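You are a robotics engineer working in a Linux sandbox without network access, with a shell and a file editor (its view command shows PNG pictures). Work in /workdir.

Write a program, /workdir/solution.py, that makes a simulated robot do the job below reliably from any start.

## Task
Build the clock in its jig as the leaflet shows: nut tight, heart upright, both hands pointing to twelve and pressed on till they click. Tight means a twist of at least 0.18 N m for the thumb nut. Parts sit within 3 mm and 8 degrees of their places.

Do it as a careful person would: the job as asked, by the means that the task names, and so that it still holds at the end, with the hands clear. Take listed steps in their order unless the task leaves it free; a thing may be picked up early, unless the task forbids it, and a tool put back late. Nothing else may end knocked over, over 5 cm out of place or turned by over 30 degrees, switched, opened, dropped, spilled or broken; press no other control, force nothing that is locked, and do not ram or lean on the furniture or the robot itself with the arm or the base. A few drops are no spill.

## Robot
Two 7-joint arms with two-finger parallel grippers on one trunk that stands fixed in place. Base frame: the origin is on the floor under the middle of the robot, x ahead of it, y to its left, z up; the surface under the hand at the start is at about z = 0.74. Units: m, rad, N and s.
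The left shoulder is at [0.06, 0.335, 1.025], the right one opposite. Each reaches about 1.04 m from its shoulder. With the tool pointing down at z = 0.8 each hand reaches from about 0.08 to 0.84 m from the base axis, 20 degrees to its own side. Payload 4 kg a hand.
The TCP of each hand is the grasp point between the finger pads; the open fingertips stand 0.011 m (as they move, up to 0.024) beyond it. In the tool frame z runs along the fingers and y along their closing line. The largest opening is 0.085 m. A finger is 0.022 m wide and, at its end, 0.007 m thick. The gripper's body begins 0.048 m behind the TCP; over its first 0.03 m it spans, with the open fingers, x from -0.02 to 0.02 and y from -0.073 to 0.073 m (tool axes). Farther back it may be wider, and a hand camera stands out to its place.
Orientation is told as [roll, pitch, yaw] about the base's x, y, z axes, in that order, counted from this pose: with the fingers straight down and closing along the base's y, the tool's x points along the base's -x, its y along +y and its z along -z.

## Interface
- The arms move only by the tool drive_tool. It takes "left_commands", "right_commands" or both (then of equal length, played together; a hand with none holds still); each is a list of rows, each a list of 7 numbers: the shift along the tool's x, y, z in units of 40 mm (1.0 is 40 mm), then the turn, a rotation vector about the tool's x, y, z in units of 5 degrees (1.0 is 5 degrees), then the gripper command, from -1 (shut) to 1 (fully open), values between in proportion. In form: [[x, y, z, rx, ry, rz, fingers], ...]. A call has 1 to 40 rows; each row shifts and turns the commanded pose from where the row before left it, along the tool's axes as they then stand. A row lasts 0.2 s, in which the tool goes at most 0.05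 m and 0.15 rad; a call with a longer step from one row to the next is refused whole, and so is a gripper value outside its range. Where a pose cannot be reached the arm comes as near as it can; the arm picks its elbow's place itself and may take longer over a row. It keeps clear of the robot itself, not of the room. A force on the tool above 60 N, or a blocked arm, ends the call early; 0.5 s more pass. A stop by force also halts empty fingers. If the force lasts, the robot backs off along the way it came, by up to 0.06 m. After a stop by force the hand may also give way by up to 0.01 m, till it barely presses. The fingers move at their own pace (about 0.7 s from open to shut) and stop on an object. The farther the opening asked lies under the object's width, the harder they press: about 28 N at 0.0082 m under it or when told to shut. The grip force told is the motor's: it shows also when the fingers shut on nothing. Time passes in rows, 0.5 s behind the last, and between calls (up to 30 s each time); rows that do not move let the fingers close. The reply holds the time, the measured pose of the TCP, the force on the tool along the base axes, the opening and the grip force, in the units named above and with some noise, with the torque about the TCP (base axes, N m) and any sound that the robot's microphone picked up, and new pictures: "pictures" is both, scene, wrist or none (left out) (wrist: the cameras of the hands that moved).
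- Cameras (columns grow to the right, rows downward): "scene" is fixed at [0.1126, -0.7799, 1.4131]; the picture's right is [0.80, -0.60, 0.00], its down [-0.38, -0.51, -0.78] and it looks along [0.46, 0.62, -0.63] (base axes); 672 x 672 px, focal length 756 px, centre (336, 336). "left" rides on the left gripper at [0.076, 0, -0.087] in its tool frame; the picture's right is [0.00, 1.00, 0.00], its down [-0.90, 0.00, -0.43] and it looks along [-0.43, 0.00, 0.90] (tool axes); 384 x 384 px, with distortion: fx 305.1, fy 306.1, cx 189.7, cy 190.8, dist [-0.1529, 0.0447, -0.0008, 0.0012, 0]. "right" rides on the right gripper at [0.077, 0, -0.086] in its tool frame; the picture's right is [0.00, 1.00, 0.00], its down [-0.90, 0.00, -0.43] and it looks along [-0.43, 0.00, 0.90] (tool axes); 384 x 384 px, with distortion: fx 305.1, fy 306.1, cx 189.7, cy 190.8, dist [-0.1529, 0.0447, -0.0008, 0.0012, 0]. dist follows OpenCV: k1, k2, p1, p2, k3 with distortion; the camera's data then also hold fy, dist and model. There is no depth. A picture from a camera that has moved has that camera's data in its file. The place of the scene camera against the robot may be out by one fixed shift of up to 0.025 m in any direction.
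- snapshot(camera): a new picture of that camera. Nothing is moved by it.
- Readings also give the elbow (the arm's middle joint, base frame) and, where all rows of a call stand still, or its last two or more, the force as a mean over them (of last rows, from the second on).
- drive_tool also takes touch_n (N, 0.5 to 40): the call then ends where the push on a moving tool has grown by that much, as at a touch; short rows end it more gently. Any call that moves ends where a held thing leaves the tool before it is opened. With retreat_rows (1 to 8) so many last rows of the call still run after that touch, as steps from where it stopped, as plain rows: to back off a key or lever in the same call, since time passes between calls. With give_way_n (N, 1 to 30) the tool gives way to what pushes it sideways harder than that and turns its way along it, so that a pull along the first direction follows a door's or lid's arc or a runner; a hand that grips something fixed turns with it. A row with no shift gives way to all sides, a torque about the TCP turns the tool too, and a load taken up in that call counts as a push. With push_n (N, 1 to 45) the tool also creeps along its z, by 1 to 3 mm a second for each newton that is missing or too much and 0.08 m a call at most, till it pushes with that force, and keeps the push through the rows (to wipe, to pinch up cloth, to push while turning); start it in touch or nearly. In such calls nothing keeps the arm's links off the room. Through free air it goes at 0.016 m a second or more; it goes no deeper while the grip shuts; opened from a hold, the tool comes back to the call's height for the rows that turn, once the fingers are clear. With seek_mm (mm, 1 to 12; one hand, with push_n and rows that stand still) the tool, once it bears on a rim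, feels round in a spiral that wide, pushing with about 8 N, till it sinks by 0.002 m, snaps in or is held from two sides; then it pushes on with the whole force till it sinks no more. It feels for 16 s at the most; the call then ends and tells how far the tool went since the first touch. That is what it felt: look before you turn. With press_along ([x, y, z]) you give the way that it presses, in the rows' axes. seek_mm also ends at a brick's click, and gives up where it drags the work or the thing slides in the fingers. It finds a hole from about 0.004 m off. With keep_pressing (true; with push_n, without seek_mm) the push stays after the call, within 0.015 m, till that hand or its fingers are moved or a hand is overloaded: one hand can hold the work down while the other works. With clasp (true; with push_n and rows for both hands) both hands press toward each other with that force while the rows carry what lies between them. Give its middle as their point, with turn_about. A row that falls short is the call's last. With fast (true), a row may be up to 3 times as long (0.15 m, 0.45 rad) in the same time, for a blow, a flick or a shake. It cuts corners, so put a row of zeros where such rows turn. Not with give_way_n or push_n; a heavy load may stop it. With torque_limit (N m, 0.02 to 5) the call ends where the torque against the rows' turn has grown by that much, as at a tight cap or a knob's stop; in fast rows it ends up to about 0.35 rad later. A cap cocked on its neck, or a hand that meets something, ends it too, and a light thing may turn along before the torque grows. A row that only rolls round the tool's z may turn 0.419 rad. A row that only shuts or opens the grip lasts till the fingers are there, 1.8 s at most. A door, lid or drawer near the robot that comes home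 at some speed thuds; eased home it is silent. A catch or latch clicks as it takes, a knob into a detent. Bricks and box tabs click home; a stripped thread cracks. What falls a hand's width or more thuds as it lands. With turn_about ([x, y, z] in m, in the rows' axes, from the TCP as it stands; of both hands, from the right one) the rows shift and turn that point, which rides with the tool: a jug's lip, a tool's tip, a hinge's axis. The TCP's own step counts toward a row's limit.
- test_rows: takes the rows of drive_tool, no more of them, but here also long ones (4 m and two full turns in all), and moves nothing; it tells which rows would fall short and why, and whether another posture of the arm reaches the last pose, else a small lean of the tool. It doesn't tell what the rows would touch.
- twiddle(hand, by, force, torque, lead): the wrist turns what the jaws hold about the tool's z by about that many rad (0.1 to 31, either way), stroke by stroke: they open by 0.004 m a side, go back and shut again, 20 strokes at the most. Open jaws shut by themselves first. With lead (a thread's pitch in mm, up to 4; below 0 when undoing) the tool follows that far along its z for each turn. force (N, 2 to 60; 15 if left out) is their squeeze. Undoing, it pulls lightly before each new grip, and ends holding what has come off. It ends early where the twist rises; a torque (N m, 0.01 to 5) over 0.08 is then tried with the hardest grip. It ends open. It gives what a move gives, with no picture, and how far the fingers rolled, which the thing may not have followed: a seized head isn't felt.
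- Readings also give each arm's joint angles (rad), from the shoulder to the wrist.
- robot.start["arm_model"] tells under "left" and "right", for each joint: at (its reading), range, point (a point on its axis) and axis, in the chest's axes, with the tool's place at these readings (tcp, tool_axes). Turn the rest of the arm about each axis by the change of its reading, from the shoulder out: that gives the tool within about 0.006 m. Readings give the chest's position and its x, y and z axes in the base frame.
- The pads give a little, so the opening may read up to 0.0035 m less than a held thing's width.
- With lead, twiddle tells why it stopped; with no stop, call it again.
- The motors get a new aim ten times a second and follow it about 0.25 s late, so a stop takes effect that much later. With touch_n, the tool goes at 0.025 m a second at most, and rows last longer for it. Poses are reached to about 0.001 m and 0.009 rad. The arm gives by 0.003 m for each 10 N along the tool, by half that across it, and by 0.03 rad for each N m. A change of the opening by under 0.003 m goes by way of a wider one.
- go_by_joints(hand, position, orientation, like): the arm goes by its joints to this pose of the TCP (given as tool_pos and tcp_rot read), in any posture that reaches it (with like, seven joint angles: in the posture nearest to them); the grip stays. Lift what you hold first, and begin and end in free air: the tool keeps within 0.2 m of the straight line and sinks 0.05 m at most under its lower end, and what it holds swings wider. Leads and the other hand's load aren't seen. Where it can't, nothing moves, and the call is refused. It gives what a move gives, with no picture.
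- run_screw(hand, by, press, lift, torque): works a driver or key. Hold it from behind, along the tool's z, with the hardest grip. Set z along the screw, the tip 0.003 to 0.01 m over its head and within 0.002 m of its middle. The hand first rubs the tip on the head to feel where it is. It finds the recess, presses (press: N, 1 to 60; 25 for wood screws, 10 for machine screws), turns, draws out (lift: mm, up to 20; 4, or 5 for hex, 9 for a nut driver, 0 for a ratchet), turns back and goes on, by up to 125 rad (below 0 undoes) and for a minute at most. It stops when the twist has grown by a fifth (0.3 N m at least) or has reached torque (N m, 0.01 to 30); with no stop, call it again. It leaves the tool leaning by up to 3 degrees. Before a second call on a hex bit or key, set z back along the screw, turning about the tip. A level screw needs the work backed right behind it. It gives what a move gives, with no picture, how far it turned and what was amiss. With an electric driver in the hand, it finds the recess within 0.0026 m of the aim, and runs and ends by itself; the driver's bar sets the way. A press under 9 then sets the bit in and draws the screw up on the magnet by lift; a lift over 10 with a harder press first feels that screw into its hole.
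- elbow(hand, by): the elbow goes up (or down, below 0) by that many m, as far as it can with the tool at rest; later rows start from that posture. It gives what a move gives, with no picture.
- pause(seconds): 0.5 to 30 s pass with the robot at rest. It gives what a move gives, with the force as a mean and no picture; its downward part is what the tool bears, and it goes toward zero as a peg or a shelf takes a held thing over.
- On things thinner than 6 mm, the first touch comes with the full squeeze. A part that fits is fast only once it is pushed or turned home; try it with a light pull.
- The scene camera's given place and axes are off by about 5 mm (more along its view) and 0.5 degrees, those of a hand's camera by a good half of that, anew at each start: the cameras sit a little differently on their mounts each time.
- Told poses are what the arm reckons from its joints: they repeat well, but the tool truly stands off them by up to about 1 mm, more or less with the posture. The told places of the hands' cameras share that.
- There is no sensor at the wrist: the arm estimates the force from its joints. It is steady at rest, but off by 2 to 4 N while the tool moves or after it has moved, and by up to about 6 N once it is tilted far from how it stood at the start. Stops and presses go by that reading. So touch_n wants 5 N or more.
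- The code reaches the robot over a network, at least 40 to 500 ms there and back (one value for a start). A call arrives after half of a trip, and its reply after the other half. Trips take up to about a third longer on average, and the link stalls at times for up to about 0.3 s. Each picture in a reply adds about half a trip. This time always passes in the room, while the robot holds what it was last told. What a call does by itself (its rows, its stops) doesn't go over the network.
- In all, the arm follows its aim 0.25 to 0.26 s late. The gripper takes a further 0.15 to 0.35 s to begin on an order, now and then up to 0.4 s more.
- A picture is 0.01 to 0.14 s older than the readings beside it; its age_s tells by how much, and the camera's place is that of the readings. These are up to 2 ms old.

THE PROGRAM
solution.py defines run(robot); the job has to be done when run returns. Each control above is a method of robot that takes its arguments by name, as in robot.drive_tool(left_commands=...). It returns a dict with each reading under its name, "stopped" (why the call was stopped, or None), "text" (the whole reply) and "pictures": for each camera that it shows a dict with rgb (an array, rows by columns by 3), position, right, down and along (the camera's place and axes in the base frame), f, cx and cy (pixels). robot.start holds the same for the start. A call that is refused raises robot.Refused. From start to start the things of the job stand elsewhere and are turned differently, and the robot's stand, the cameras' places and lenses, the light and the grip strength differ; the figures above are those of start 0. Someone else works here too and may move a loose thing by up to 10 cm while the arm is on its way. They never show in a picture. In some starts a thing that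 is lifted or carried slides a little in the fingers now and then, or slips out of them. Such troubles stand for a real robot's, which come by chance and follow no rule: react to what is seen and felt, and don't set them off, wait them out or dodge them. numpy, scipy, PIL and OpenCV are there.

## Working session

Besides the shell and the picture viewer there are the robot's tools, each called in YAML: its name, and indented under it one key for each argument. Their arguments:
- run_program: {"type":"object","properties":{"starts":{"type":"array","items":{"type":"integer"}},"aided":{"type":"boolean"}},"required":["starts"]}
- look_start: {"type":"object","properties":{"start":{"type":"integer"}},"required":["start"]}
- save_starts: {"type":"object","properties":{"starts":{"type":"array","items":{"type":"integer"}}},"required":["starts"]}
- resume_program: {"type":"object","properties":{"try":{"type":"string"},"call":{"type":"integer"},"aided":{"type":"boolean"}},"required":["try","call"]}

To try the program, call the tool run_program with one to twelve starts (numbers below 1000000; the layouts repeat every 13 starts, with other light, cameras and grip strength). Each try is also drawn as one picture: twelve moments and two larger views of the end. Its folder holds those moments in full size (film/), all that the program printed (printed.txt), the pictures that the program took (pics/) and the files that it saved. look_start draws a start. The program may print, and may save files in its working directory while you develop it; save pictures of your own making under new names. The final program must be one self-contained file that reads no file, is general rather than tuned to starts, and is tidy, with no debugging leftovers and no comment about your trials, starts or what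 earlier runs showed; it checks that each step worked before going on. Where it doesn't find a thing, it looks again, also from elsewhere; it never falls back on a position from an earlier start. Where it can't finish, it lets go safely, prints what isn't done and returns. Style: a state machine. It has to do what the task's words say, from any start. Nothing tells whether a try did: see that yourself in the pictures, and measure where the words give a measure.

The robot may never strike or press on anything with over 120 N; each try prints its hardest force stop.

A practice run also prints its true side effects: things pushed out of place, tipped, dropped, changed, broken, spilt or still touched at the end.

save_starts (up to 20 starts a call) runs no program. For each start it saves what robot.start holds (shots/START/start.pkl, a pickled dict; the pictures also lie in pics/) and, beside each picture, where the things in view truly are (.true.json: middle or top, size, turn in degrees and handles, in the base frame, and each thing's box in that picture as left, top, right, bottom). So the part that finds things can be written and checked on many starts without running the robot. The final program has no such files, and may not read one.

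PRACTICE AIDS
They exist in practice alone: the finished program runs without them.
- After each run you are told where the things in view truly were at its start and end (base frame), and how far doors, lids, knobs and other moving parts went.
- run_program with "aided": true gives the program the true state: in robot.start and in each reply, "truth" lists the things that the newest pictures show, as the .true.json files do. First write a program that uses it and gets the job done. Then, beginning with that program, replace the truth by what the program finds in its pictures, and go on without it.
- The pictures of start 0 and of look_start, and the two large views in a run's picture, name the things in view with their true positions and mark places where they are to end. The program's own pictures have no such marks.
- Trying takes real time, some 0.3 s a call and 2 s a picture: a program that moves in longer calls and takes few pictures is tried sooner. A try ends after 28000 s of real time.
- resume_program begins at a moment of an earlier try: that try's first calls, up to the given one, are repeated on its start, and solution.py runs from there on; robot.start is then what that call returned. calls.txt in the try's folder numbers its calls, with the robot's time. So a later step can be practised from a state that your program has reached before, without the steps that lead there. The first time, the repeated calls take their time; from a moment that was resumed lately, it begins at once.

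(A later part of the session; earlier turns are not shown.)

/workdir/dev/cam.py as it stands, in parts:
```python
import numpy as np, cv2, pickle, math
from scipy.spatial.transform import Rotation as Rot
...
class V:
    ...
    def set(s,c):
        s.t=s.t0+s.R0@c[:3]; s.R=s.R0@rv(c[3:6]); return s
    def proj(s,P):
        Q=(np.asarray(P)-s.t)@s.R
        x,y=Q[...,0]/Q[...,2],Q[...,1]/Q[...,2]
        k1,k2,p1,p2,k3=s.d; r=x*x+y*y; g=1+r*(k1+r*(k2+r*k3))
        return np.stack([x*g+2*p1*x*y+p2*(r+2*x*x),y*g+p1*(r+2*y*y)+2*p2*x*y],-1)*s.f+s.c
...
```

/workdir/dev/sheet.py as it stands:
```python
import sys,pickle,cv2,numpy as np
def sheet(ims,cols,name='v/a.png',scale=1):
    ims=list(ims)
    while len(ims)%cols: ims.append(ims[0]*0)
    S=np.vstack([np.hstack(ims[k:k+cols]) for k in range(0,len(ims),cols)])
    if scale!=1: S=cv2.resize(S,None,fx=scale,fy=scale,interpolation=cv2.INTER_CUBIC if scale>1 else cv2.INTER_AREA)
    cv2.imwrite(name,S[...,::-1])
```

```bash
cd /workdir; grep -h short runs/005_*/printed.txt | cut -c1-200; cat > dev/o2.py <<'EOF'
import sys; sys.path.insert(0,'dev')
from cam import *
from sheet import sheet
out=[];cl=[]
for s in (8,10,11):
    L=pickle.load(open(f'runs/005_start{s}/log.pkl','rb'))
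    res=0.002
    X,Y=np.meshgrid(np.arange(1.05,0.2,-res),np.arange(0.6,-0.7,-res),indexing='ij')
    P=np.stack([X,Y,X*0+0.745],-1); best=np.full(X.shape,1e9); M=np.zeros(X.shape+(3,),np.uint8)
    for l in L:
        p=list(l['pictures'].values())[0]
        if l['tag']=='survey':
            v=V(p); uv=v.proj(P).astype(np.float32); im=cv2.remap(v.rgb,uv[...,0],uv[...,1],cv2.INTER_LINEAR)
            d=np.hypot(X-v.t[0],Y-v.t[1]); ok=(uv>0).all(-1)&(uv<383).all(-1)&((uv[...,1]<225)|((abs(uv[...,0]-195)<95)&(uv[...,1]<355)))&(d<0.45)
            m=ok&(d<best); M[m]=im[m]; best[m]=d[m]
        elif isinstance(l['tag'],dict) and l['tag']['tilt']:
            v=V(p); u=v.proj(l['tag']['centre']).astype(int)
            cl.append(cv2.resize(v.rgb[u[1]-40:u[1]+40,u[0]-40:u[0]+40],None,fx=3,fy=3,interpolation=cv2.INTER_CUBIC))
    for x in np.arange(0.3,1.05,0.1): M[int(round((1.05-x)/res)),::6]=0
    for y in np.arange(-0.6,0.6,0.1): M[::6,int(round((0.6-y)/res))]=0
    out.append(M)
sheet(out,2); sheet(cl,4,'v/b.png')
EOF
python3 dev/o2.py
```

```text
short right {'name': 'clock dial', 'centre': [0.415, -0.404, 0.749], 'size': [0.2, 0.2, 0.019], 'yaw': 156.0, 'tilt': 0, 'foot_top_z': [0.74, 0.759]} 0.18680145116027252 [-0.836, 1.819, -1.497, 2.529,
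```

View /workdir/v/a.png

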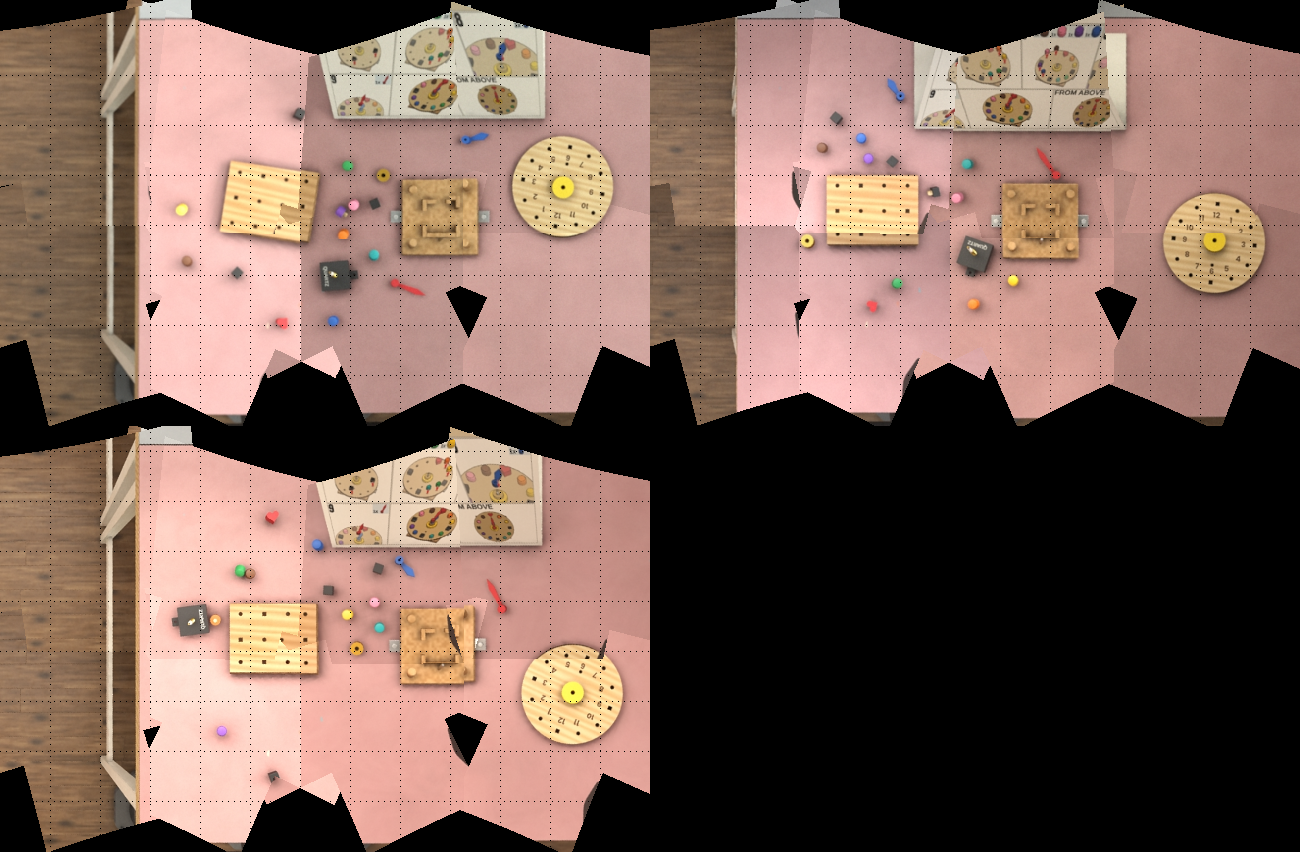

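View /workdir/v/b.png

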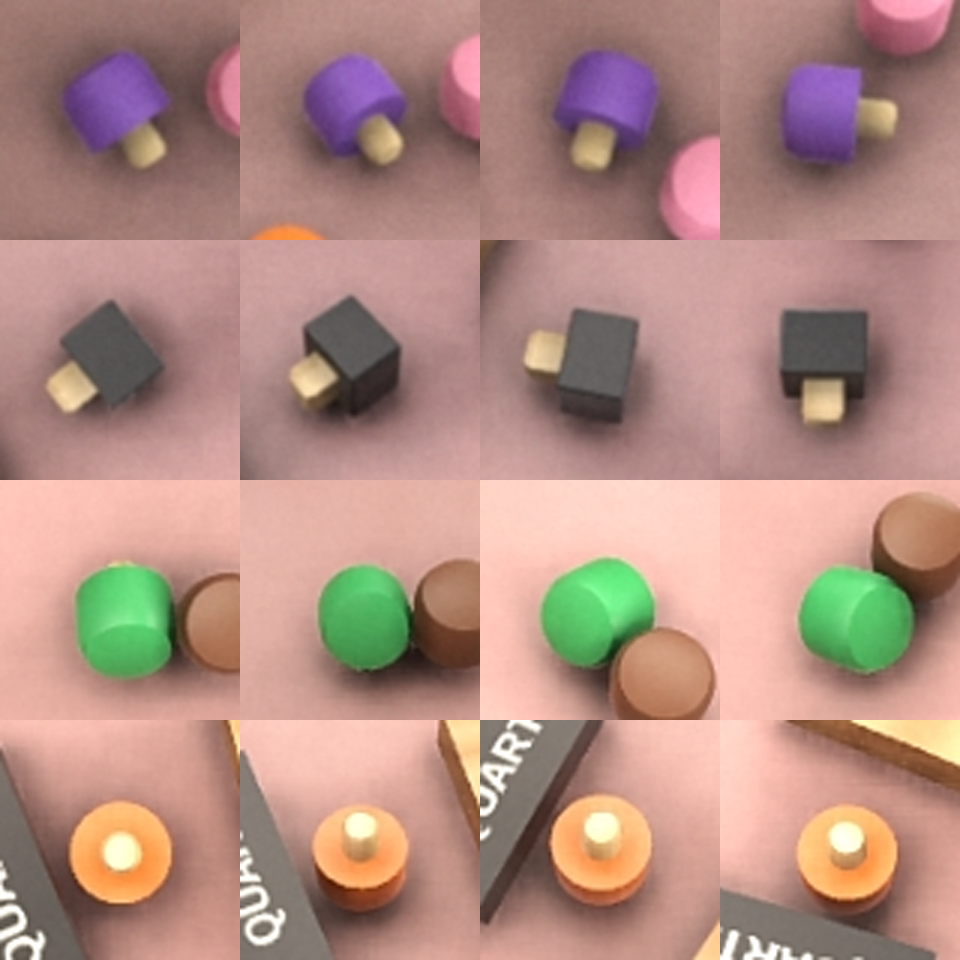

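```bash
cd /workdir; mkdir -p src; cat > src/10_geometry.py <<'EOF'
import itertools
import math
from dataclasses import dataclass, field

import cv2
import numpy as np

MM = 0.001
DEG = math.pi / 180
X, Y, Z = np.eye(3)


# ---------------------------------------------------------------- geometry

def spin(vector):
    """Rotation matrix of a rotation vector."""
    return cv2.Rodrigues(np.asarray(vector, float))[0]


def spin_vector(rotation):
    """Rotation vector of a rotation matrix."""
    return Rotation.from_matrix(rotation).as_rotvec()


def frame(origin=(0, 0, 0), axes=None):
    """A 4 x 4 pose."""
    pose = np.eye(4)
    pose[:3, 3] = origin
    if axes is not None:
        pose[:3, :3] = axes
    return pose


def upright(x, y, z, yaw=0.0):
    return frame((x, y, z), spin(Z * yaw))


def apply(pose, points):
    return np.asarray(points, float) @ pose[:3, :3].T + pose[:3, 3]


def inverse(pose):
    return frame(-pose[:3, :3].T @ pose[:3, 3], pose[:3, :3].T)


def azimuth(vector):
    return math.atan2(vector[1], vector[0])


def heading(angle):
    return np.array([math.cos(angle), math.sin(angle), 0.0])


def wrap(angle, period=2 * math.pi):
    return (angle + period / 2) % period - period / 2


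def lean(pose):
    """Angle between a pose's z and the vertical."""
    return math.acos(np.clip(pose[2, 2], -1, 1))


def norm(vector):
    return float(np.linalg.norm(vector))


def unit(vectors):
    return vectors / np.maximum(np.linalg.norm(vectors, axis=-1, keepdims=True), 1e-12)


def ring(radius, x=0.0, y=0.0, corners=32):
    angles = np.arange(corners) * 2 * math.pi / corners
    return np.c_[x + radius * np.cos(angles), y + radius * np.sin(angles)]


def box(x0, x1, y0, y1):
    return np.array([[x0, y0], [x1, y0], [x1, y1], [x0, y1]], float)


def square(side, x=0.0, y=0.0):
    return box(x - side / 2, x + side / 2, y - side / 2, y + side / 2)


class Shape:
    """A body made of convex pieces.

    A piece is (paint, outline, levels), in mm: an anticlockwise outline, raised through levels
    that are a height or a (height, scale of the outline).
    """

    def __init__(self, *pieces):
        self.paints = [piece[0] for piece in pieces]
        self.corners, planes, ends, faces, owner = [], [], [], [], []
        for index, (_, outline, levels) in enumerate(pieces):
            outline = np.asarray(outline, float)
            middle, n, first = outline.mean(0), len(outline), sum(map(len, planes))
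            levels = [level if isinstance(level, tuple) else (level, 1.0) for level in levels]
            low = np.array([np.c_[middle + (outline - middle) * s, np.full(n, z)] for z, s in levels]) * MM
            beside = np.roll(low, -1, 1)
            normals = unit(np.cross(beside[:-1] - low[:-1], low[1:] - low[:-1])).reshape(-1, 3)
            sides = np.c_[normals, -(normals * low[:-1].reshape(-1, 3)).sum(1)]
            planes.append(np.vstack([sides, [0, 0, -1, low[0, 0, 2]], [0, 0, 1, -low[-1, 0, 2]]]))
            side = first + np.arange(len(sides)).reshape(-1, n)
            band = np.vstack([np.full(n, first + len(sides)), side, np.full(n, first + len(sides) + 1)])
            ends += [np.stack([low, beside], 2).reshape(-1, 2, 3), np.stack([low[:-1], low[1:]], 2).reshape(-1, 2, 3)]
            faces += [np.c_[band[:-1].ravel(), band[1:].ravel()], np.c_[side.ravel(), np.roll(side, 1, 1).ravel()]]
            owner += [index] * (2 * len(sides) + n)
            self.corners.append(low.reshape(-1, 3))
        self.first = np.cumsum([0] + [len(p) for p in planes[:-1]])
        self.planes, self.ends, self.faces = np.vstack(planes), np.vstack(ends), np.vstack(faces)
        self.owner = np.array(owner)
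        self.sharp = (self.planes[self.faces[:, 0], :3] * self.planes[self.faces[:, 1], :3]).sum(1) < 0.5
        self.points = np.vstack(self.corners)

    def height(self, points):
        """Signed distance of points from every face's plane."""
        return points @ self.planes[:, :3].T + self.planes[:, 3]

    def gaps(self, points):
        """A lower bound of each point's distance from each piece, below zero inside it."""
        return np.maximum.reduceat(self.height(points), self.first, axis=1)

    def hides(self, eye, points, swell=-0.05 * MM):
        """Whether the body stands between the eye and each point."""
        start, end = self.height(eye[None]) - swell, self.height(points) - swell
        crossing = start / np.where(np.abs(start - end) < 1e-12, 1e-12, start - end)
        enter = np.where(start > 0, np.where(end < 0, crossing, 2.0), 0.0)
        leave = np.where((start <= 0) & (end > 0), crossing, 1.0)
        return (np.maximum.reduceat(enter, self.first, axis=1)
                < np.minimum.reduceat(leave, self.first, axis=1)).any(1)

    def edges(self, eye, spacing):
        """Evenly spaced places on the edges that the eye sees: (edge numbers, fractions along them)."""
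        front = (self.height(eye[None])[0] > 0)[self.faces]
        seen = np.flatnonzero((front[:, 0] != front[:, 1]) | (front.all(1) & self.sharp))
        along = self.ends[seen, 1] - self.ends[seen, 0]
        length = np.linalg.norm(np.cross(along, unit(self.ends[seen, 0] - eye)), axis=1) + 1e-9
        total = np.cumsum(length)
        marks = np.arange(spacing / 2, total[-1], spacing)
        which = np.searchsorted(total, marks)
        edge, fraction = seen[which], 1 - (total[which] - marks) / length[which]
        points = self.on_edges(edge, fraction)
        gaps = self.gaps(points)
        gaps[np.arange(len(edge)), self.owner[edge]] = 1.0
        keep = (gaps.min(1) > 0.05 * MM) & ~self.hides(eye, points)
        return edge[keep], fraction[keep]

    def on_edges(self, edge, fraction):
        return self.ends[edge, 0] + (self.ends[edge, 1] - self.ends[edge, 0]) * fraction[:, None]

EOF
sed -i 's/^import numpy as np$/import numpy as np\nfrom scipy.spatial.transform import Rotation/' src/10_geometry.py
cat > dev/meas.py <<'EOF'
import sys; sys.path.insert(0,'dev')
exec(open('src/10_geometry.py').read())
from cam import V
import pickle
from sheet import sheet
from scipy.optimize import least_squares
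def find(v,shape,pose,W,sp=1.5):
    eye=apply(inverse(pose),v.t); d=norm(eye)
    e,f=shape.edges(eye,sp*d/305)
    P=apply(pose,shape.on_edges(e,f)); uv=v.proj(P)
    t=unit(v.proj(P+1e-4*unit(shape.ends[e,1]-shape.ends[e,0])@pose[:3,:3].T)-uv); n=np.c_[t[:,1],-t[:,0]]
    ok=(uv>4).all(1)&(uv<379).all(1)&((uv[:,1]<225)|((abs(uv[:,0]-195)<90)&(uv[:,1]<355)))
    e,f,uv,n,t=e[ok],f[ok],uv[ok],n[ok],t[ok]
    s=np.arange(-W-1.5,W+1.51,0.5); img=v.rgb.astype(np.float32); pr=0
    for k in (-1,0,1):
        q=(uv[:,None]+n[:,None]*s[None,:,None]+k*t[:,None]).astype(np.float32)
        pr=pr+cv2.remap(img,q[...,0],q[...,1],cv2.INTER_CUBIC)/3
    g=np.linalg.norm(pr[:,4:]-pr[:,:-4],axis=2); s=s[2:-2]
    pk=(g[:,1:-1]>=g[:,:-2])&(g[:,1:-1]>=g[:,2:])
    i=(g[:,1:-1]*pk*np.exp(-.5*(s[1:-1]/W)**2)).argmax(1)+1; r=np.arange(len(i))
    a,b,c=g[r,i-1],g[r,i],g[r,i+1]
    off=s[i]+0.5*np.clip(0.5*(a-c)/np.minimum(a-2*b+c,-1e-6),-1,1)
    w=np.clip((b-6)/30,0,1)*pk[r,i-1]
    return e,f,n,uv+n*off[:,None],w
def measure(make,dims,groups,Ws=(8,6,4,3,2,2,1.5,1.5),draw=None,zoom=5,half=32):
    """groups: list of (views,pose,freeidx)"""
    names=list(dims); x=np.r_[[dims[k] for k in names],np.zeros(6*len(groups))]; nd=len(names); x0=x.copy()
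    def P(x,k):
        p=groups[k][1]; d=x[nd+6*k:nd+6*k+6]*np.isin(range(6),groups[k][2])
        return frame(p[:3,3]+d[:3]*MM,spin(d[3:]*DEG)@p[:3,:3])
    for it,W in enumerate(Ws):
        sh=make(**dict(zip(names,x[:nd])))
        D=[(k,v,find(v,sh,P(x,k),W)) for k,g in enumerate(groups) for v in g[0]]
        def res(x):
            sh=make(**dict(zip(names,x[:nd])))
            return np.r_[np.concatenate([((v.proj(apply(P(x,k),sh.on_edges(e,f)))-q)*n).sum(1)*w for k,v,(e,f,n,q,w) in D]),(x-x0)[:nd]*(20 if it<2 else 0.3),x[nd:]*0.02]
        r=least_squares(res,x,loss='cauchy',f_scale=max(W/4,0.3),max_nfev=8); x=r.x
    print({k:round(float(a),2) for k,a in zip(names,x)},'mad',np.median(abs(r.fun)).round(3))
    for k in range(len(groups)):
        p=P(x,k); print('   ',np.round(p[:3,3]*1e3,1),'yaw',round(azimuth(p[:3,0])/DEG,1),'lean',round(lean(p)/DEG,1))
    out=[]
    sh=make(**dict(zip(names,x[:nd])))
    for k,v,(e,f,n,q,w) in D:
        uv=v.proj(apply(P(x,k),sh.on_edges(e,f))); c=((uv.max(0)+uv.min(0))/2).round()
        M=np.array([[zoom,0,-(c[0]-half)*zoom],[0,zoom,-(c[1]-half)*zoom]],float)
        im=cv2.warpAffine(v.rgb,M,(int(2*half*zoom),)*2,flags=cv2.INTER_CUBIC)
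        for u in uv: cv2.circle(im,tuple(((u-c+half)*zoom).round().astype(int)),1,(0,255,255),-1)
        out.append(im)
    return out
def dial(R=100,t=10,hub=20,ht=19,rh=4,sq=8,rp=3,rc=4.2):
    ps=[('w',ring(R,corners=96),[0,t]),('y',ring(hub),[t-.5,ht]),('k',ring(rp,-46,0,16),[t+.06,t+.1]),('k',ring(rc,0,0,16),[ht+.06,ht+.1])]
    for k in range(12):
        x,y=80*math.cos(k*30*DEG),80*math.sin(k*30*DEG)
        ps.append(('k',ring(rh,x,y,16) if k%3 else square(sq,x,y),[t+.06,t+.1]))
    return Shape(*ps)
def load(s):
    L=pickle.load(open(f'runs/005_start{s}/log.pkl','rb')); G={}
    for l in L:
        if isinstance(l['tag'],dict):
            h,p=list(l['pictures'].items())[0]; G.setdefault(tuple(l['tag']['centre']),[l['tag'],h,[]])[2].append(V(p))
    return list(G.values())
def calib(vs,shape,pose):
    x=np.zeros(12)
    def P(x): return frame(pose[:3,3]+x[6:9],spin(x[9:]*[0,0,1])@pose[:3,:3])
    for W in (14,10,8,5,3,2,1.5):
        D=[(v,find(v.set(x[:6]),shape,P(x),W,3)) for v in vs]
        def res(x): return np.r_[np.concatenate([((v.set(x[:6]).proj(apply(P(x),shape.on_edges(e,f)))-q)*n).sum(1)*w for v,(e,f,n,q,w) in D]),x[:6]*200]
        r=least_squares(res,x,loss='cauchy',f_scale=W/3,x_scale=1e-3); x=r.x
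    print('calib',np.round(x*1e3,1),np.median(abs(r.fun)).round(3)); return x[:6]
EOF
cat > dev/m1.py <<'EOF'
exec(open('dev/meas.py').read())
L=pickle.load(open('runs/003_start0/log.pkl','rb')); c=np.load('dev/c0r.npy')
vs=lambda I:[V(L[i]['pictures']['right'],c) for i in I]
o=measure(dial,dict(R=100,t=10,hub=20,ht=19,rh=4,sq=8,rp=3,rc=4.2),[(vs(range(1,9)),upright(.47,-.442,.7395,.712),[0,1,5])])
def jig(S=150,t=10,inn=28.6,w=8,h=18,post=57.5,pr=8,ph=26,gap=9.7,side=14.5,pinh=34,pinr=2.5):
    o=inn+w; ps=[('w',square(S),[0,t]),('w',box(-o,-inn,-inn,inn),[t,h]),('s',ring(pinr,-46,0,12),[t,pinh])]
    for s in (1,-1):
        ps+=[('w',box(inn,o,*sorted((s*gap,s*inn))),[t,h])]
        for u in (1,-1):
            ps+=[('w',box(*sorted((u*side,u*o)),*sorted((s*inn,s*o))),[t,h]),('w',ring(pr,u*post,s*post,24),[t,ph])]
    return Shape(*ps)
o=measure(jig,dict(S=150,t=10,inn=28.6,w=8,h=18,post=57.5,pr=8,ph=26,gap=9.7,side=14.5,pinh=34,pinr=2.5),[(vs(range(9,17)),upright(.615,-.181,.7395,0),[0,1,5])],Ws=(4,4,3,3,2,2,1.5),zoom=2,half=125)
def mov(S=56,t=16,tw=18,tl=16,t0=0,t1=3,r1=4,h1=43,r2=2.7,h2=55,r3=1.5,h3=62):
    return Shape(('k',square(S),[0,t]),('k',box(S/2-1,S/2+tl,-tw/2,tw/2),[t0,t1]),('b',ring(r1,corners=16),[t,h1]),('w',ring(r2,corners=16),[h1-1,h2]),('b',ring(r3,corners=16),[h2-1,h3]))
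o2=measure(mov,dict(S=56,t=16,tw=18,tl=16,t0=0,t1=3,r1=4,h1=43,r2=2.7,h2=55,r3=1.5,h3=62),[(vs(range(17,22)),upright(.5688,-.001,.7395,194*DEG),[0,1,5])],zoom=4,half=62.5)
sheet([o[2],o[5],o2[0],o2[1],o2[2],o2[4]],3)
EOF
python3 dev/m1.py
```

```text
{'R': 100.05, 't': 9.9, 'hub': 21.15, 'ht': 19.84, 'rh': 3.9, 'sq': 7.95, 'rp': 3.2, 'rc': 4.11} mad 0.118
    [ 470.  -442.1  739.5] yaw 40.8 lean 0.0
{'S': 148.73, 't': 10.72, 'inn': 28.56, 'w': 7.7, 'h': 19.86, 'post': 55.84, 'pr': 7.81, 'ph': 25.06, 'gap': 9.67, 'side': 14.26, 'pinh': 34.65, 'pinr': 1.92} mad 0.217
    [ 614.7 -181.2  739.5] yaw -0.1 lean 0.0
{'S': 55.98, 't': 17.04, 'tw': 16.96, 'tl': 16.2, 't0': 5.02, 't1': 4.8, 'r1': 3.87, 'h1': 43.55, 'r2': 2.74, 'h2': 59.06, 'r3': 1.16, 'h3': 63.02} mad 0.172
    [569.1  -1.  739.5] yaw -166.6 lean 0.0
```

View /workdir/v/a.png

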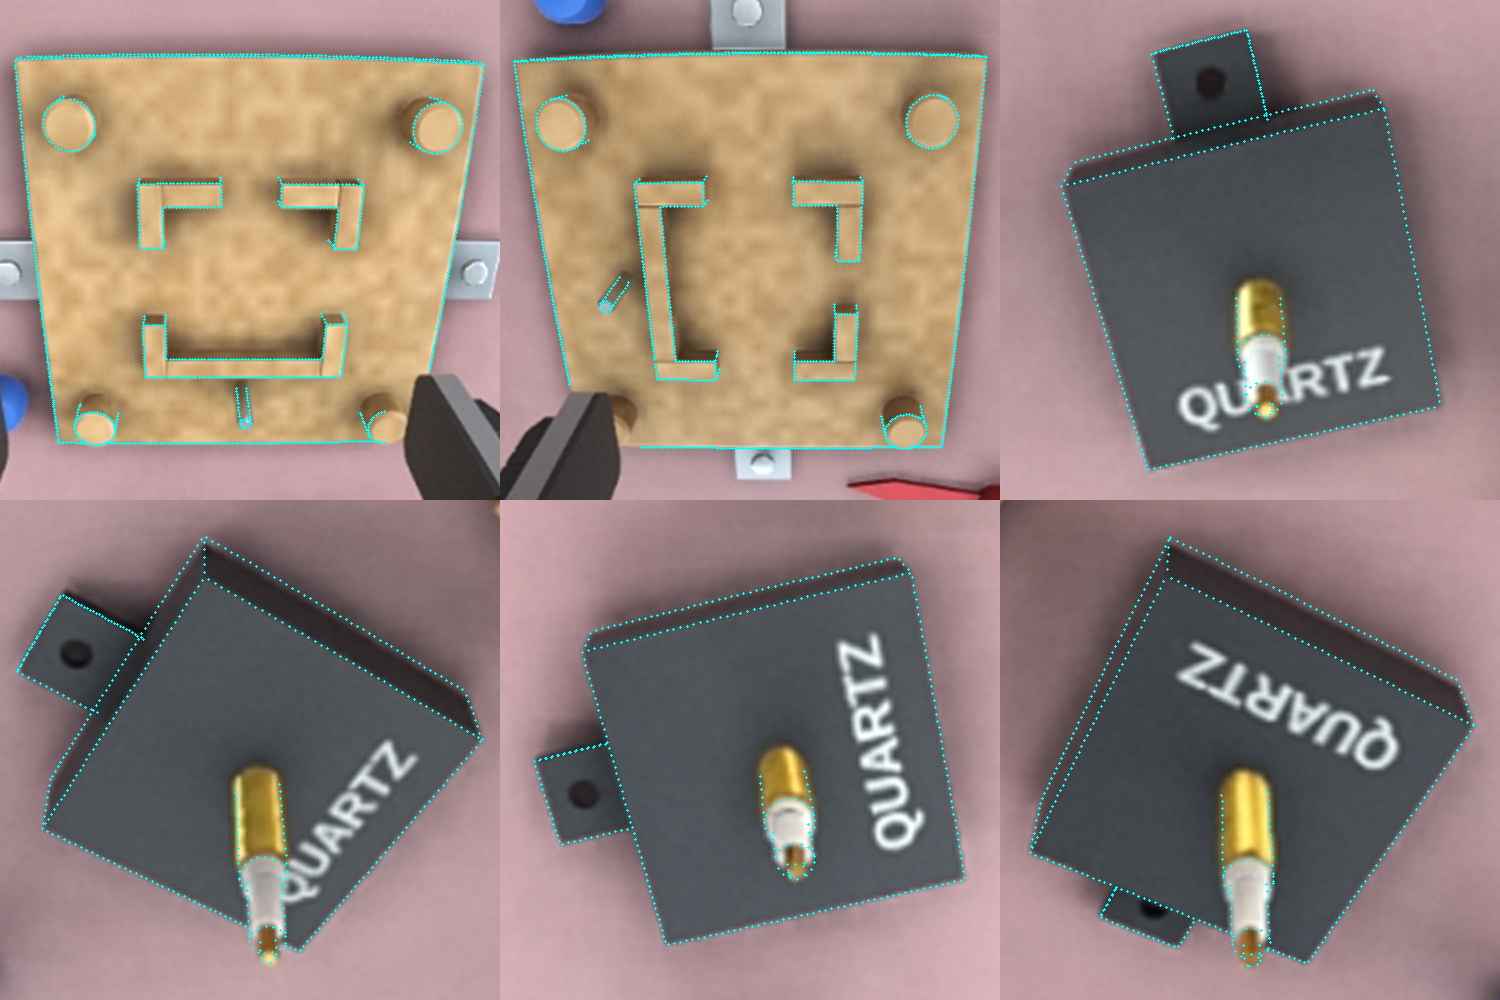

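```bash
cd /workdir; cat > dev/m2.py <<'EOF'
exec(open('dev/meas.py').read())
L=pickle.load(open('runs/003_start0/log.pkl','rb')); c=np.load('dev/c0r.npy')
vs=lambda I:[V(L[i]['pictures']['right'],c) for i in I]
G={}
for s in (8,10,11):
    G[s]=load(s)
    t,h,v=[g for g in G[s] if g[0]['name']=='clock dial'][0]
    cc=calib(v,dial(hub=21,ht=19.5),upright(*t['centre'][:2],.7395,(t['yaw']+90)*DEG))
    for g in G[s]:
        if g[1]=='right':
            for v in g[2]: v.set(cc)
def sel(name,tilt=0,hand='right'): return [g for s in G for g in G[s] if g[0]['name']==name and g[1]==hand and g[0]['tilt']==tilt]
def up(g,off=90): return (g[2],upright(*g[0]['centre'][:2],.7395,(g[0]['yaw']+off)*DEG),[0,1,5])
def rnd(r=10,s=8.2,h=23.5,ch=2,k=.85,rs=3.9):
    return Shape(('c',ring(r),[s,h-ch,(h,k)]),('w',ring(rs,corners=16),[(0,.75),1.2,s+.5]))
g=sel('round peg',90)[0]
ly=frame([.624,-.086,.7495],spin(Z*(147-90+0)*DEG)@spin(Y*90*DEG))@frame([0,0,-.012])
o1=measure(rnd,dict(r=10,s=8.2,h=23.5,ch=2,k=.85,rs=3.9),[(g[2],ly,range(6))]+[(vs([27,28]),upright(.426,-.155,.7395),[0,1])],zoom=4,half=30)
def sq(a=18,s=8,h=22,w=7.6):
    return Shape(('c',square(a),[s,h]),('w',square(w),[(0,.75),1.2,s+.5]))
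o2=measure(sq,dict(a=18,s=8,h=22,w=7.6),[up(g) for g in sel('square peg')],zoom=4,half=30)
def nut(r=12.5,h=9,ri=4.2): return Shape(('c',ring(r,corners=12),[0,h]),('k',ring(ri,corners=16),[h+.06,h+.1]))
o3=measure(nut,dict(r=12.5,h=9,ri=4.2),[up(g,o) for g,o in zip(sel('thumb nut'),(15,15))]+[(vs([22,23]),upright(.771,-.067,.7395,(-46+15)*DEG),[0,1,5])],zoom=4,half=30)
def heart(r=6.5,cx=3.5,cy=5.5,tip=-11,s=8,h=22):
    ps=[]
    for k in (1,-1):
        p=np.vstack([ring(r,cx,k*cy,24),[tip,0]]); i=cv2.convexHull(np.float32(np.vstack([ring(6.5,3.5,k*5.5,24),[-11,0]])),returnPoints=False)[:,0]
        ps.append(('c',p[i],[s,h]))
    return Shape(*ps,('w',square(7.6),[(0,.75),1.2,s+.5]))
o4=measure(heart,dict(r=6.5,cx=3.5,cy=5.5,tip=-11,s=8,h=22),[(vs([22,23]),upright(.720,-.067,.7395,143*DEG),[0,1,5])],zoom=4,half=30)
def hand(r=8,h=10,w0=2.5,w1=5,x1=30,L=46,b0=1,b1=3):
    return Shape(('c',ring(r),[0,h]),('c',[(3,-w0),(x1,-w1),(L,0),(x1,w1),(3,w0)],[b0,b1]))
gs=sel('hour hand'); 
def hp(g): 
    a=(g[0]['yaw']+90)*DEG; return (g[2],upright(*(np.array(g[0]['centre'])-heading(a)*.019)[:2],.7395,a),[0,1,5])
o5=measure(hand,dict(r=8,h=10,w0=2.5,w1=5,x1=30,L=46,b0=1,b1=3),[hp(g) for g in gs],zoom=2.4,half=50)
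v=vs([24,25,26]); a=v[0].on([251,53],.752); b=v[0].on([211,172],.742)
o6=measure(hand,dict(r=8,h=13,w0=2,w1=4.5,x1=48,L=68,b0=1,b1=3),[(v,upright(*a[:2],.7395,azimuth(b-a)),[0,1,5])],zoom=1.5,half=80)
sheet(o1[:5]+o2[:2]+o3[:2]+o3[-1:]+o4+o5[:4]+o6[:2],6)
EOF
python3 dev/m2.py
```

```text
calib [-1.7  0.1 -1.2 -6.3  7.7 -6.1 -0.3  0.6 -0.4 -1.7 -0.  14.9] 0.147
calib [ 0.1 -3.9  2.   2.6  5.5  0.4 -0.3 -0.9  0.4  6.3 -0.  -0.9] 0.207
calib [  4.4   0.7   1.6   3.5   3.5  -0.2  -0.3   0.3  -0.2 -13.5   0.   -6.8] 0.15
{'r': 9.85, 's': 7.93, 'h': 22.19, 'ch': 2.2, 'k': 0.81, 'rs': 3.87} mad 0.201
    [617.8 -95.1 749.9] yaw 164.3 lean 90.3
    [ 426.4 -155.4  739.5] yaw 0.0 lean 0.0
{'a': 17.71, 's': 9.16, 'h': 22.13, 'w': 7.6} mad 0.215
    [ 642.4 -149.9  739.5] yaw -67.4 lean 0.0
    [724.2 -64.6 739.5] yaw 86.3 lean 0.0
    [ 766.3 -161.   739.5] yaw -109.3 lean 0.0
{'r': 13.0, 'h': 10.1, 'ri': 4.12} mad 0.282
    [ 697.4 -167.4  739.5] yaw 53.5 lean 0.0
    [ 609.6 -118.9  739.5] yaw -130.6 lean 0.0
    [771.4 -66.9 739.5] yaw -39.8 lean 0.0
{'r': 5.91, 'cx': 3.31, 'cy': 5.73, 'tip': -10.8, 's': 9.57, 'h': 23.33} mad 0.145
    [719.2 -65.9 739.5] yaw 143.2 lean 0.0
{'r': 8.0, 'h': 10.16, 'w0': 2.44, 'w1': 7.75, 'x1': 32.26, 'L': 45.94, 'b0': 3.3, 'b1': 3.22} mad 0.216
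    [ 768.4 -331.5  739.5] yaw -75.5 lean 0.0
    [ 784.5 -202.5  739.5] yaw -135.3 lean 0.0
{'r': 7.73, 'h': 13.36, 'w0': 2.6, 'w1': 5.83, 'x1': 47.56, 'L': 67.06, 'b0': 4.31, 'b1': 4.32} mad 0.099
    [ 718.2 -292.3  739.5] yaw 171.5 lean 0.0
```

View /workdir/v/a.png

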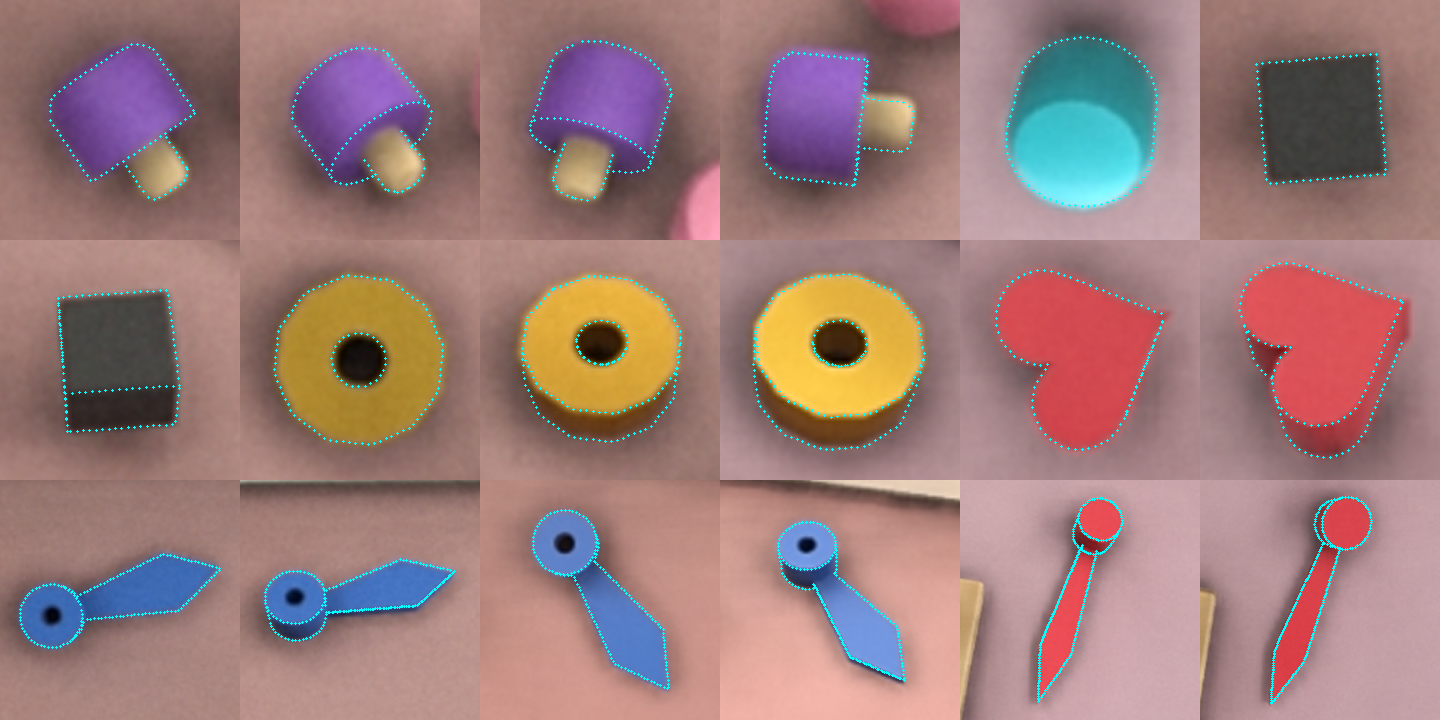

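save_starts:
  starts: [13,14,15,16,17,18,19,20,21,22,23,24,25,26,27,28,29,30,31,32]

```text
shots/13: start.pkl, pics/000_scene.true.json, pics/000_right.true.json, pics/000_left.true.json
shots/14: start.pkl, pics/000_scene.true.json, pics/000_right.true.json, pics/000_left.true.json
shots/15: start.pkl, pics/000_scene.true.json, pics/000_right.true.json, pics/000_left.true.json
shots/16: start.pkl, pics/000_scene.true.json, pics/000_right.true.json, pics/000_left.true.json
shots/17: start.pkl, pics/000_scene.true.json, pics/000_right.true.json, pics/000_left.true.json
shots/18: start.pkl, pics/000_scene.true.json, pics/000_right.true.json, pics/000_left.true.json
shots/19: start.pkl, pics/000_scene.true.json, pics/000_right.true.json, pics/000_left.true.json
shots/20: start.pkl, pics/000_scene.true.json, pics/000_right.true.json, pics/000_left.true.json
shots/21: start.pkl, pics/000_scene.true.json, pics/000_right.true.json, pics/000_left.true.json
shots/22: start.pkl, pics/000_scene.true.json, pics/000_right.true.json, pics/000_left.true.json
shots/23: start.pkl, pics/000_scene.true.json, pics/000_right.true.json, pics/000_left.true.json
shots/24: start.pkl, pics/000_scene.true.json, pics/000_right.true.json, pics/000_left.true.json
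shots/25: start.pkl, pics/000_scene.true.json, pics/000_right.true.json, pics/000_left.true.json
shots/26: start.pkl, pics/000_scene.true.json, pics/000_right.true.json, pics/000_left.true.json
shots/27: start.pkl, pics/000_scene.true.json, pics/000_right.true.json, pics/000_left.true.json
shots/28: start.pkl, pics/000_scene.true.json, pics/000_right.true.json, pics/000_left.true.json
shots/29: start.pkl, pics/000_scene.true.json, pics/000_right.true.json, pics/000_left.true.json
shots/30: start.pkl, pics/000_scene.true.json, pics/000_right.true.json, pics/000_left.true.json
shots/31: start.pkl, pics/000_scene.true.json, pics/000_right.true.json, pics/000_left.true.json
shots/32: start.pkl, pics/000_scene.true.json, pics/000_right.true.json, pics/000_left.true.json
```

```bash
cd /workdir; cat > dev/col.py <<'EOF'
import sys,json,glob; sys.path.insert(0,'dev')
from cam import *
order=['blue','red','yellow','pink','black','teal','orange','black','brown','black','green','purple']
def table(rgb):
    a=rgb[::4,::4].reshape(-1,3).astype(float)+1
    u,v=np.log(a[:,0]/a[:,1]),np.log(a[:,2]/a[:,1])
    m=(u>0.08)&(u<0.45)&(v>-0.15)&(v<0.2)&(a[:,1]>70)
    return np.median(a[m],0)
rows=[]
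def add(p,things,s):
    v=V(p); T=table(v.rgb)
    for n,c in things:
        u=v.proj(c).round().astype(int)
        if not(8<u[0]<376 and 8<u[1]<(225 if abs(u[0]-195)>80 else 350)): continue
        px=v.rgb[u[1]-1:u[1]+2,u[0]-1:u[0]+2].reshape(-1,3).astype(float)
        if px.std(0).max()>12: continue
        rows.append((n,s,np.median(px,0),T))
for s in range(33):
    th=json.load(open(f'shots/{s}/pics/000_scene.true.json'))['things']
    pegs=[t for t in th if 'peg' in t['name']]
    things=[]
    if len(pegs)==12: things+=[(n,[*t['centre'][:2],0.758]) for n,t in zip(order,pegs)]
    for t in th:
        c=np.array(t['centre'])
        if t['name']=='thumb nut': things+=[('nut',c+[.008*a,.008*b,.004]) for a,b in ((1,0),(-1,0),(0,1),(0,-1))]
        if t['name']=='clock dial': things+=[('dial',c+[.035*a,.035*b,0]) for a,b in ((1,0),(0,1))]+[('hub',c+[0,.012,.01])]
        if t['name']=='hour hand': a=math.radians(t['yaw']+90); things+=[('hour',c+[.011*math.cos(a),.011*math.sin(a),-.002])]
    S=pickle.load(open(f'shots/{s}/start.pkl','rb'))
    for h in ('left','right'): add(S['pictures'][h],things,s)
    if s==0: print(order,[t['name'] for t in pegs])
    if s in (8,10,11):
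        for l in pickle.load(open(f'runs/005_start{s}/log.pkl','rb'))[1:]: add(list(l['pictures'].values())[0],things,s)
T=np.array([r[3] for r in rows]); print('table',np.percentile(T,[0,10,50,90,100],axis=0).round(), np.percentile(np.log(T[:,[0,2]]/T[:,[1]]),[0,10,50,90,100],axis=0).round(2).T)
im=np.full((900,900,3),255,np.uint8)
for n in sorted(set(r[0] for r in rows)):
    C=np.array([(r[2]+1)/r[3] for r in rows if r[0]==n])
    F=np.c_[np.log(C[:,0]/C[:,1]),np.log(C[:,2]/C[:,1]),np.log(C.max(1))]
    print(f'{n:7s}',len(C),'ratio',np.median(C,0).round(2),'u',np.percentile(F[:,0],[3,50,97]).round(2),'v',np.percentile(F[:,1],[3,50,97]).round(2),'l',np.percentile(F[:,2],[3,50,97]).round(2))
EOF
python3 dev/col.py
```

```text
['blue', 'red', 'yellow', 'pink', 'black', 'teal', 'orange', 'black', 'brown', 'black', 'green', 'purple'] ['round peg', 'heart peg', 'round peg', 'round peg', 'square peg', 'round peg', 'round peg', 'square peg', 'round peg', 'square peg', 'round peg', 'round peg']
table [[163. 126. 120.]
 [179. 136. 129.]
 [201. 154. 150.]
 [235. 186. 181.]
 [256. 212. 203.]] [[ 0.17  0.22  0.25  0.31  0.36]
 [-0.14 -0.07 -0.04  0.01  0.05]]
black   163 ratio [0.42 0.53 0.53] u [-0.26 -0.22 -0.17] v [-0.04 -0.    0.02] l [-0.86 -0.64 -0.38]
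blue    53 ratio [0.44 0.86 1.41] u [-0.78 -0.65 -0.55] v [0.41 0.5  0.56] l [0.15 0.34 0.46]
brown   49 ratio [0.73 0.67 0.56] u [0.03 0.08 0.14] v [-0.24 -0.19 -0.14] l [-0.51 -0.31 -0.21]
dial    70 ratio [1.14 1.27 0.93] u [-0.14 -0.1  -0.07] v [-0.36 -0.3  -0.24] l [0.09 0.24 0.36]
green   46 ratio [0.42 1.21 0.74] u [-1.18 -1.03 -0.89] v [-0.55 -0.5  -0.42] l [0.02 0.19 0.28]
hour    38 ratio [0.41 0.81 1.37] u [-0.8  -0.67 -0.55] v [0.47 0.52 0.58] l [0.03 0.32 0.38]
hub     31 ratio [1.3  1.52 0.5 ] u [-0.25 -0.19 -0.11] v [-1.47 -1.1  -0.72] l [0.37 0.42 0.47]
nut     121 ratio [1.12 1.18 0.49] u [-0.28 -0.03  0.06] v [-1.03 -0.87 -0.07] l [-0.43  0.16  0.43]
orange  51 ratio [1.21 1.05 0.58] u [-0.26  0.16  0.32] v [-0.85 -0.6  -0.  ] l [0.05 0.24 0.36]
pink    56 ratio [1.29 1.17 1.39] u [-0.07  0.12  0.2 ] v [0.14 0.17 0.2 ] l [0.22 0.33 0.4 ]
purple  45 ratio [0.8  0.71 1.37] u [0.07 0.13 0.18] v [0.56 0.67 0.73] l [0.23 0.31 0.43]
red     37 ratio [1.11 0.54 0.56] u [0.59 0.71 0.87] v [-0.    0.04  0.05] l [0.   0.11 0.2 ]
teal    37 ratio [0.38 1.29 1.31] u [-1.38 -1.22 -1.  ] v [0.01 0.02 0.04] l [0.18 0.27 0.39]
yellow  46 ratio [1.21 1.5  0.65] u [-0.32 -0.21 -0.11] v [-1.3  -0.84 -0.43] l [0.22 0.41 0.49]
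```

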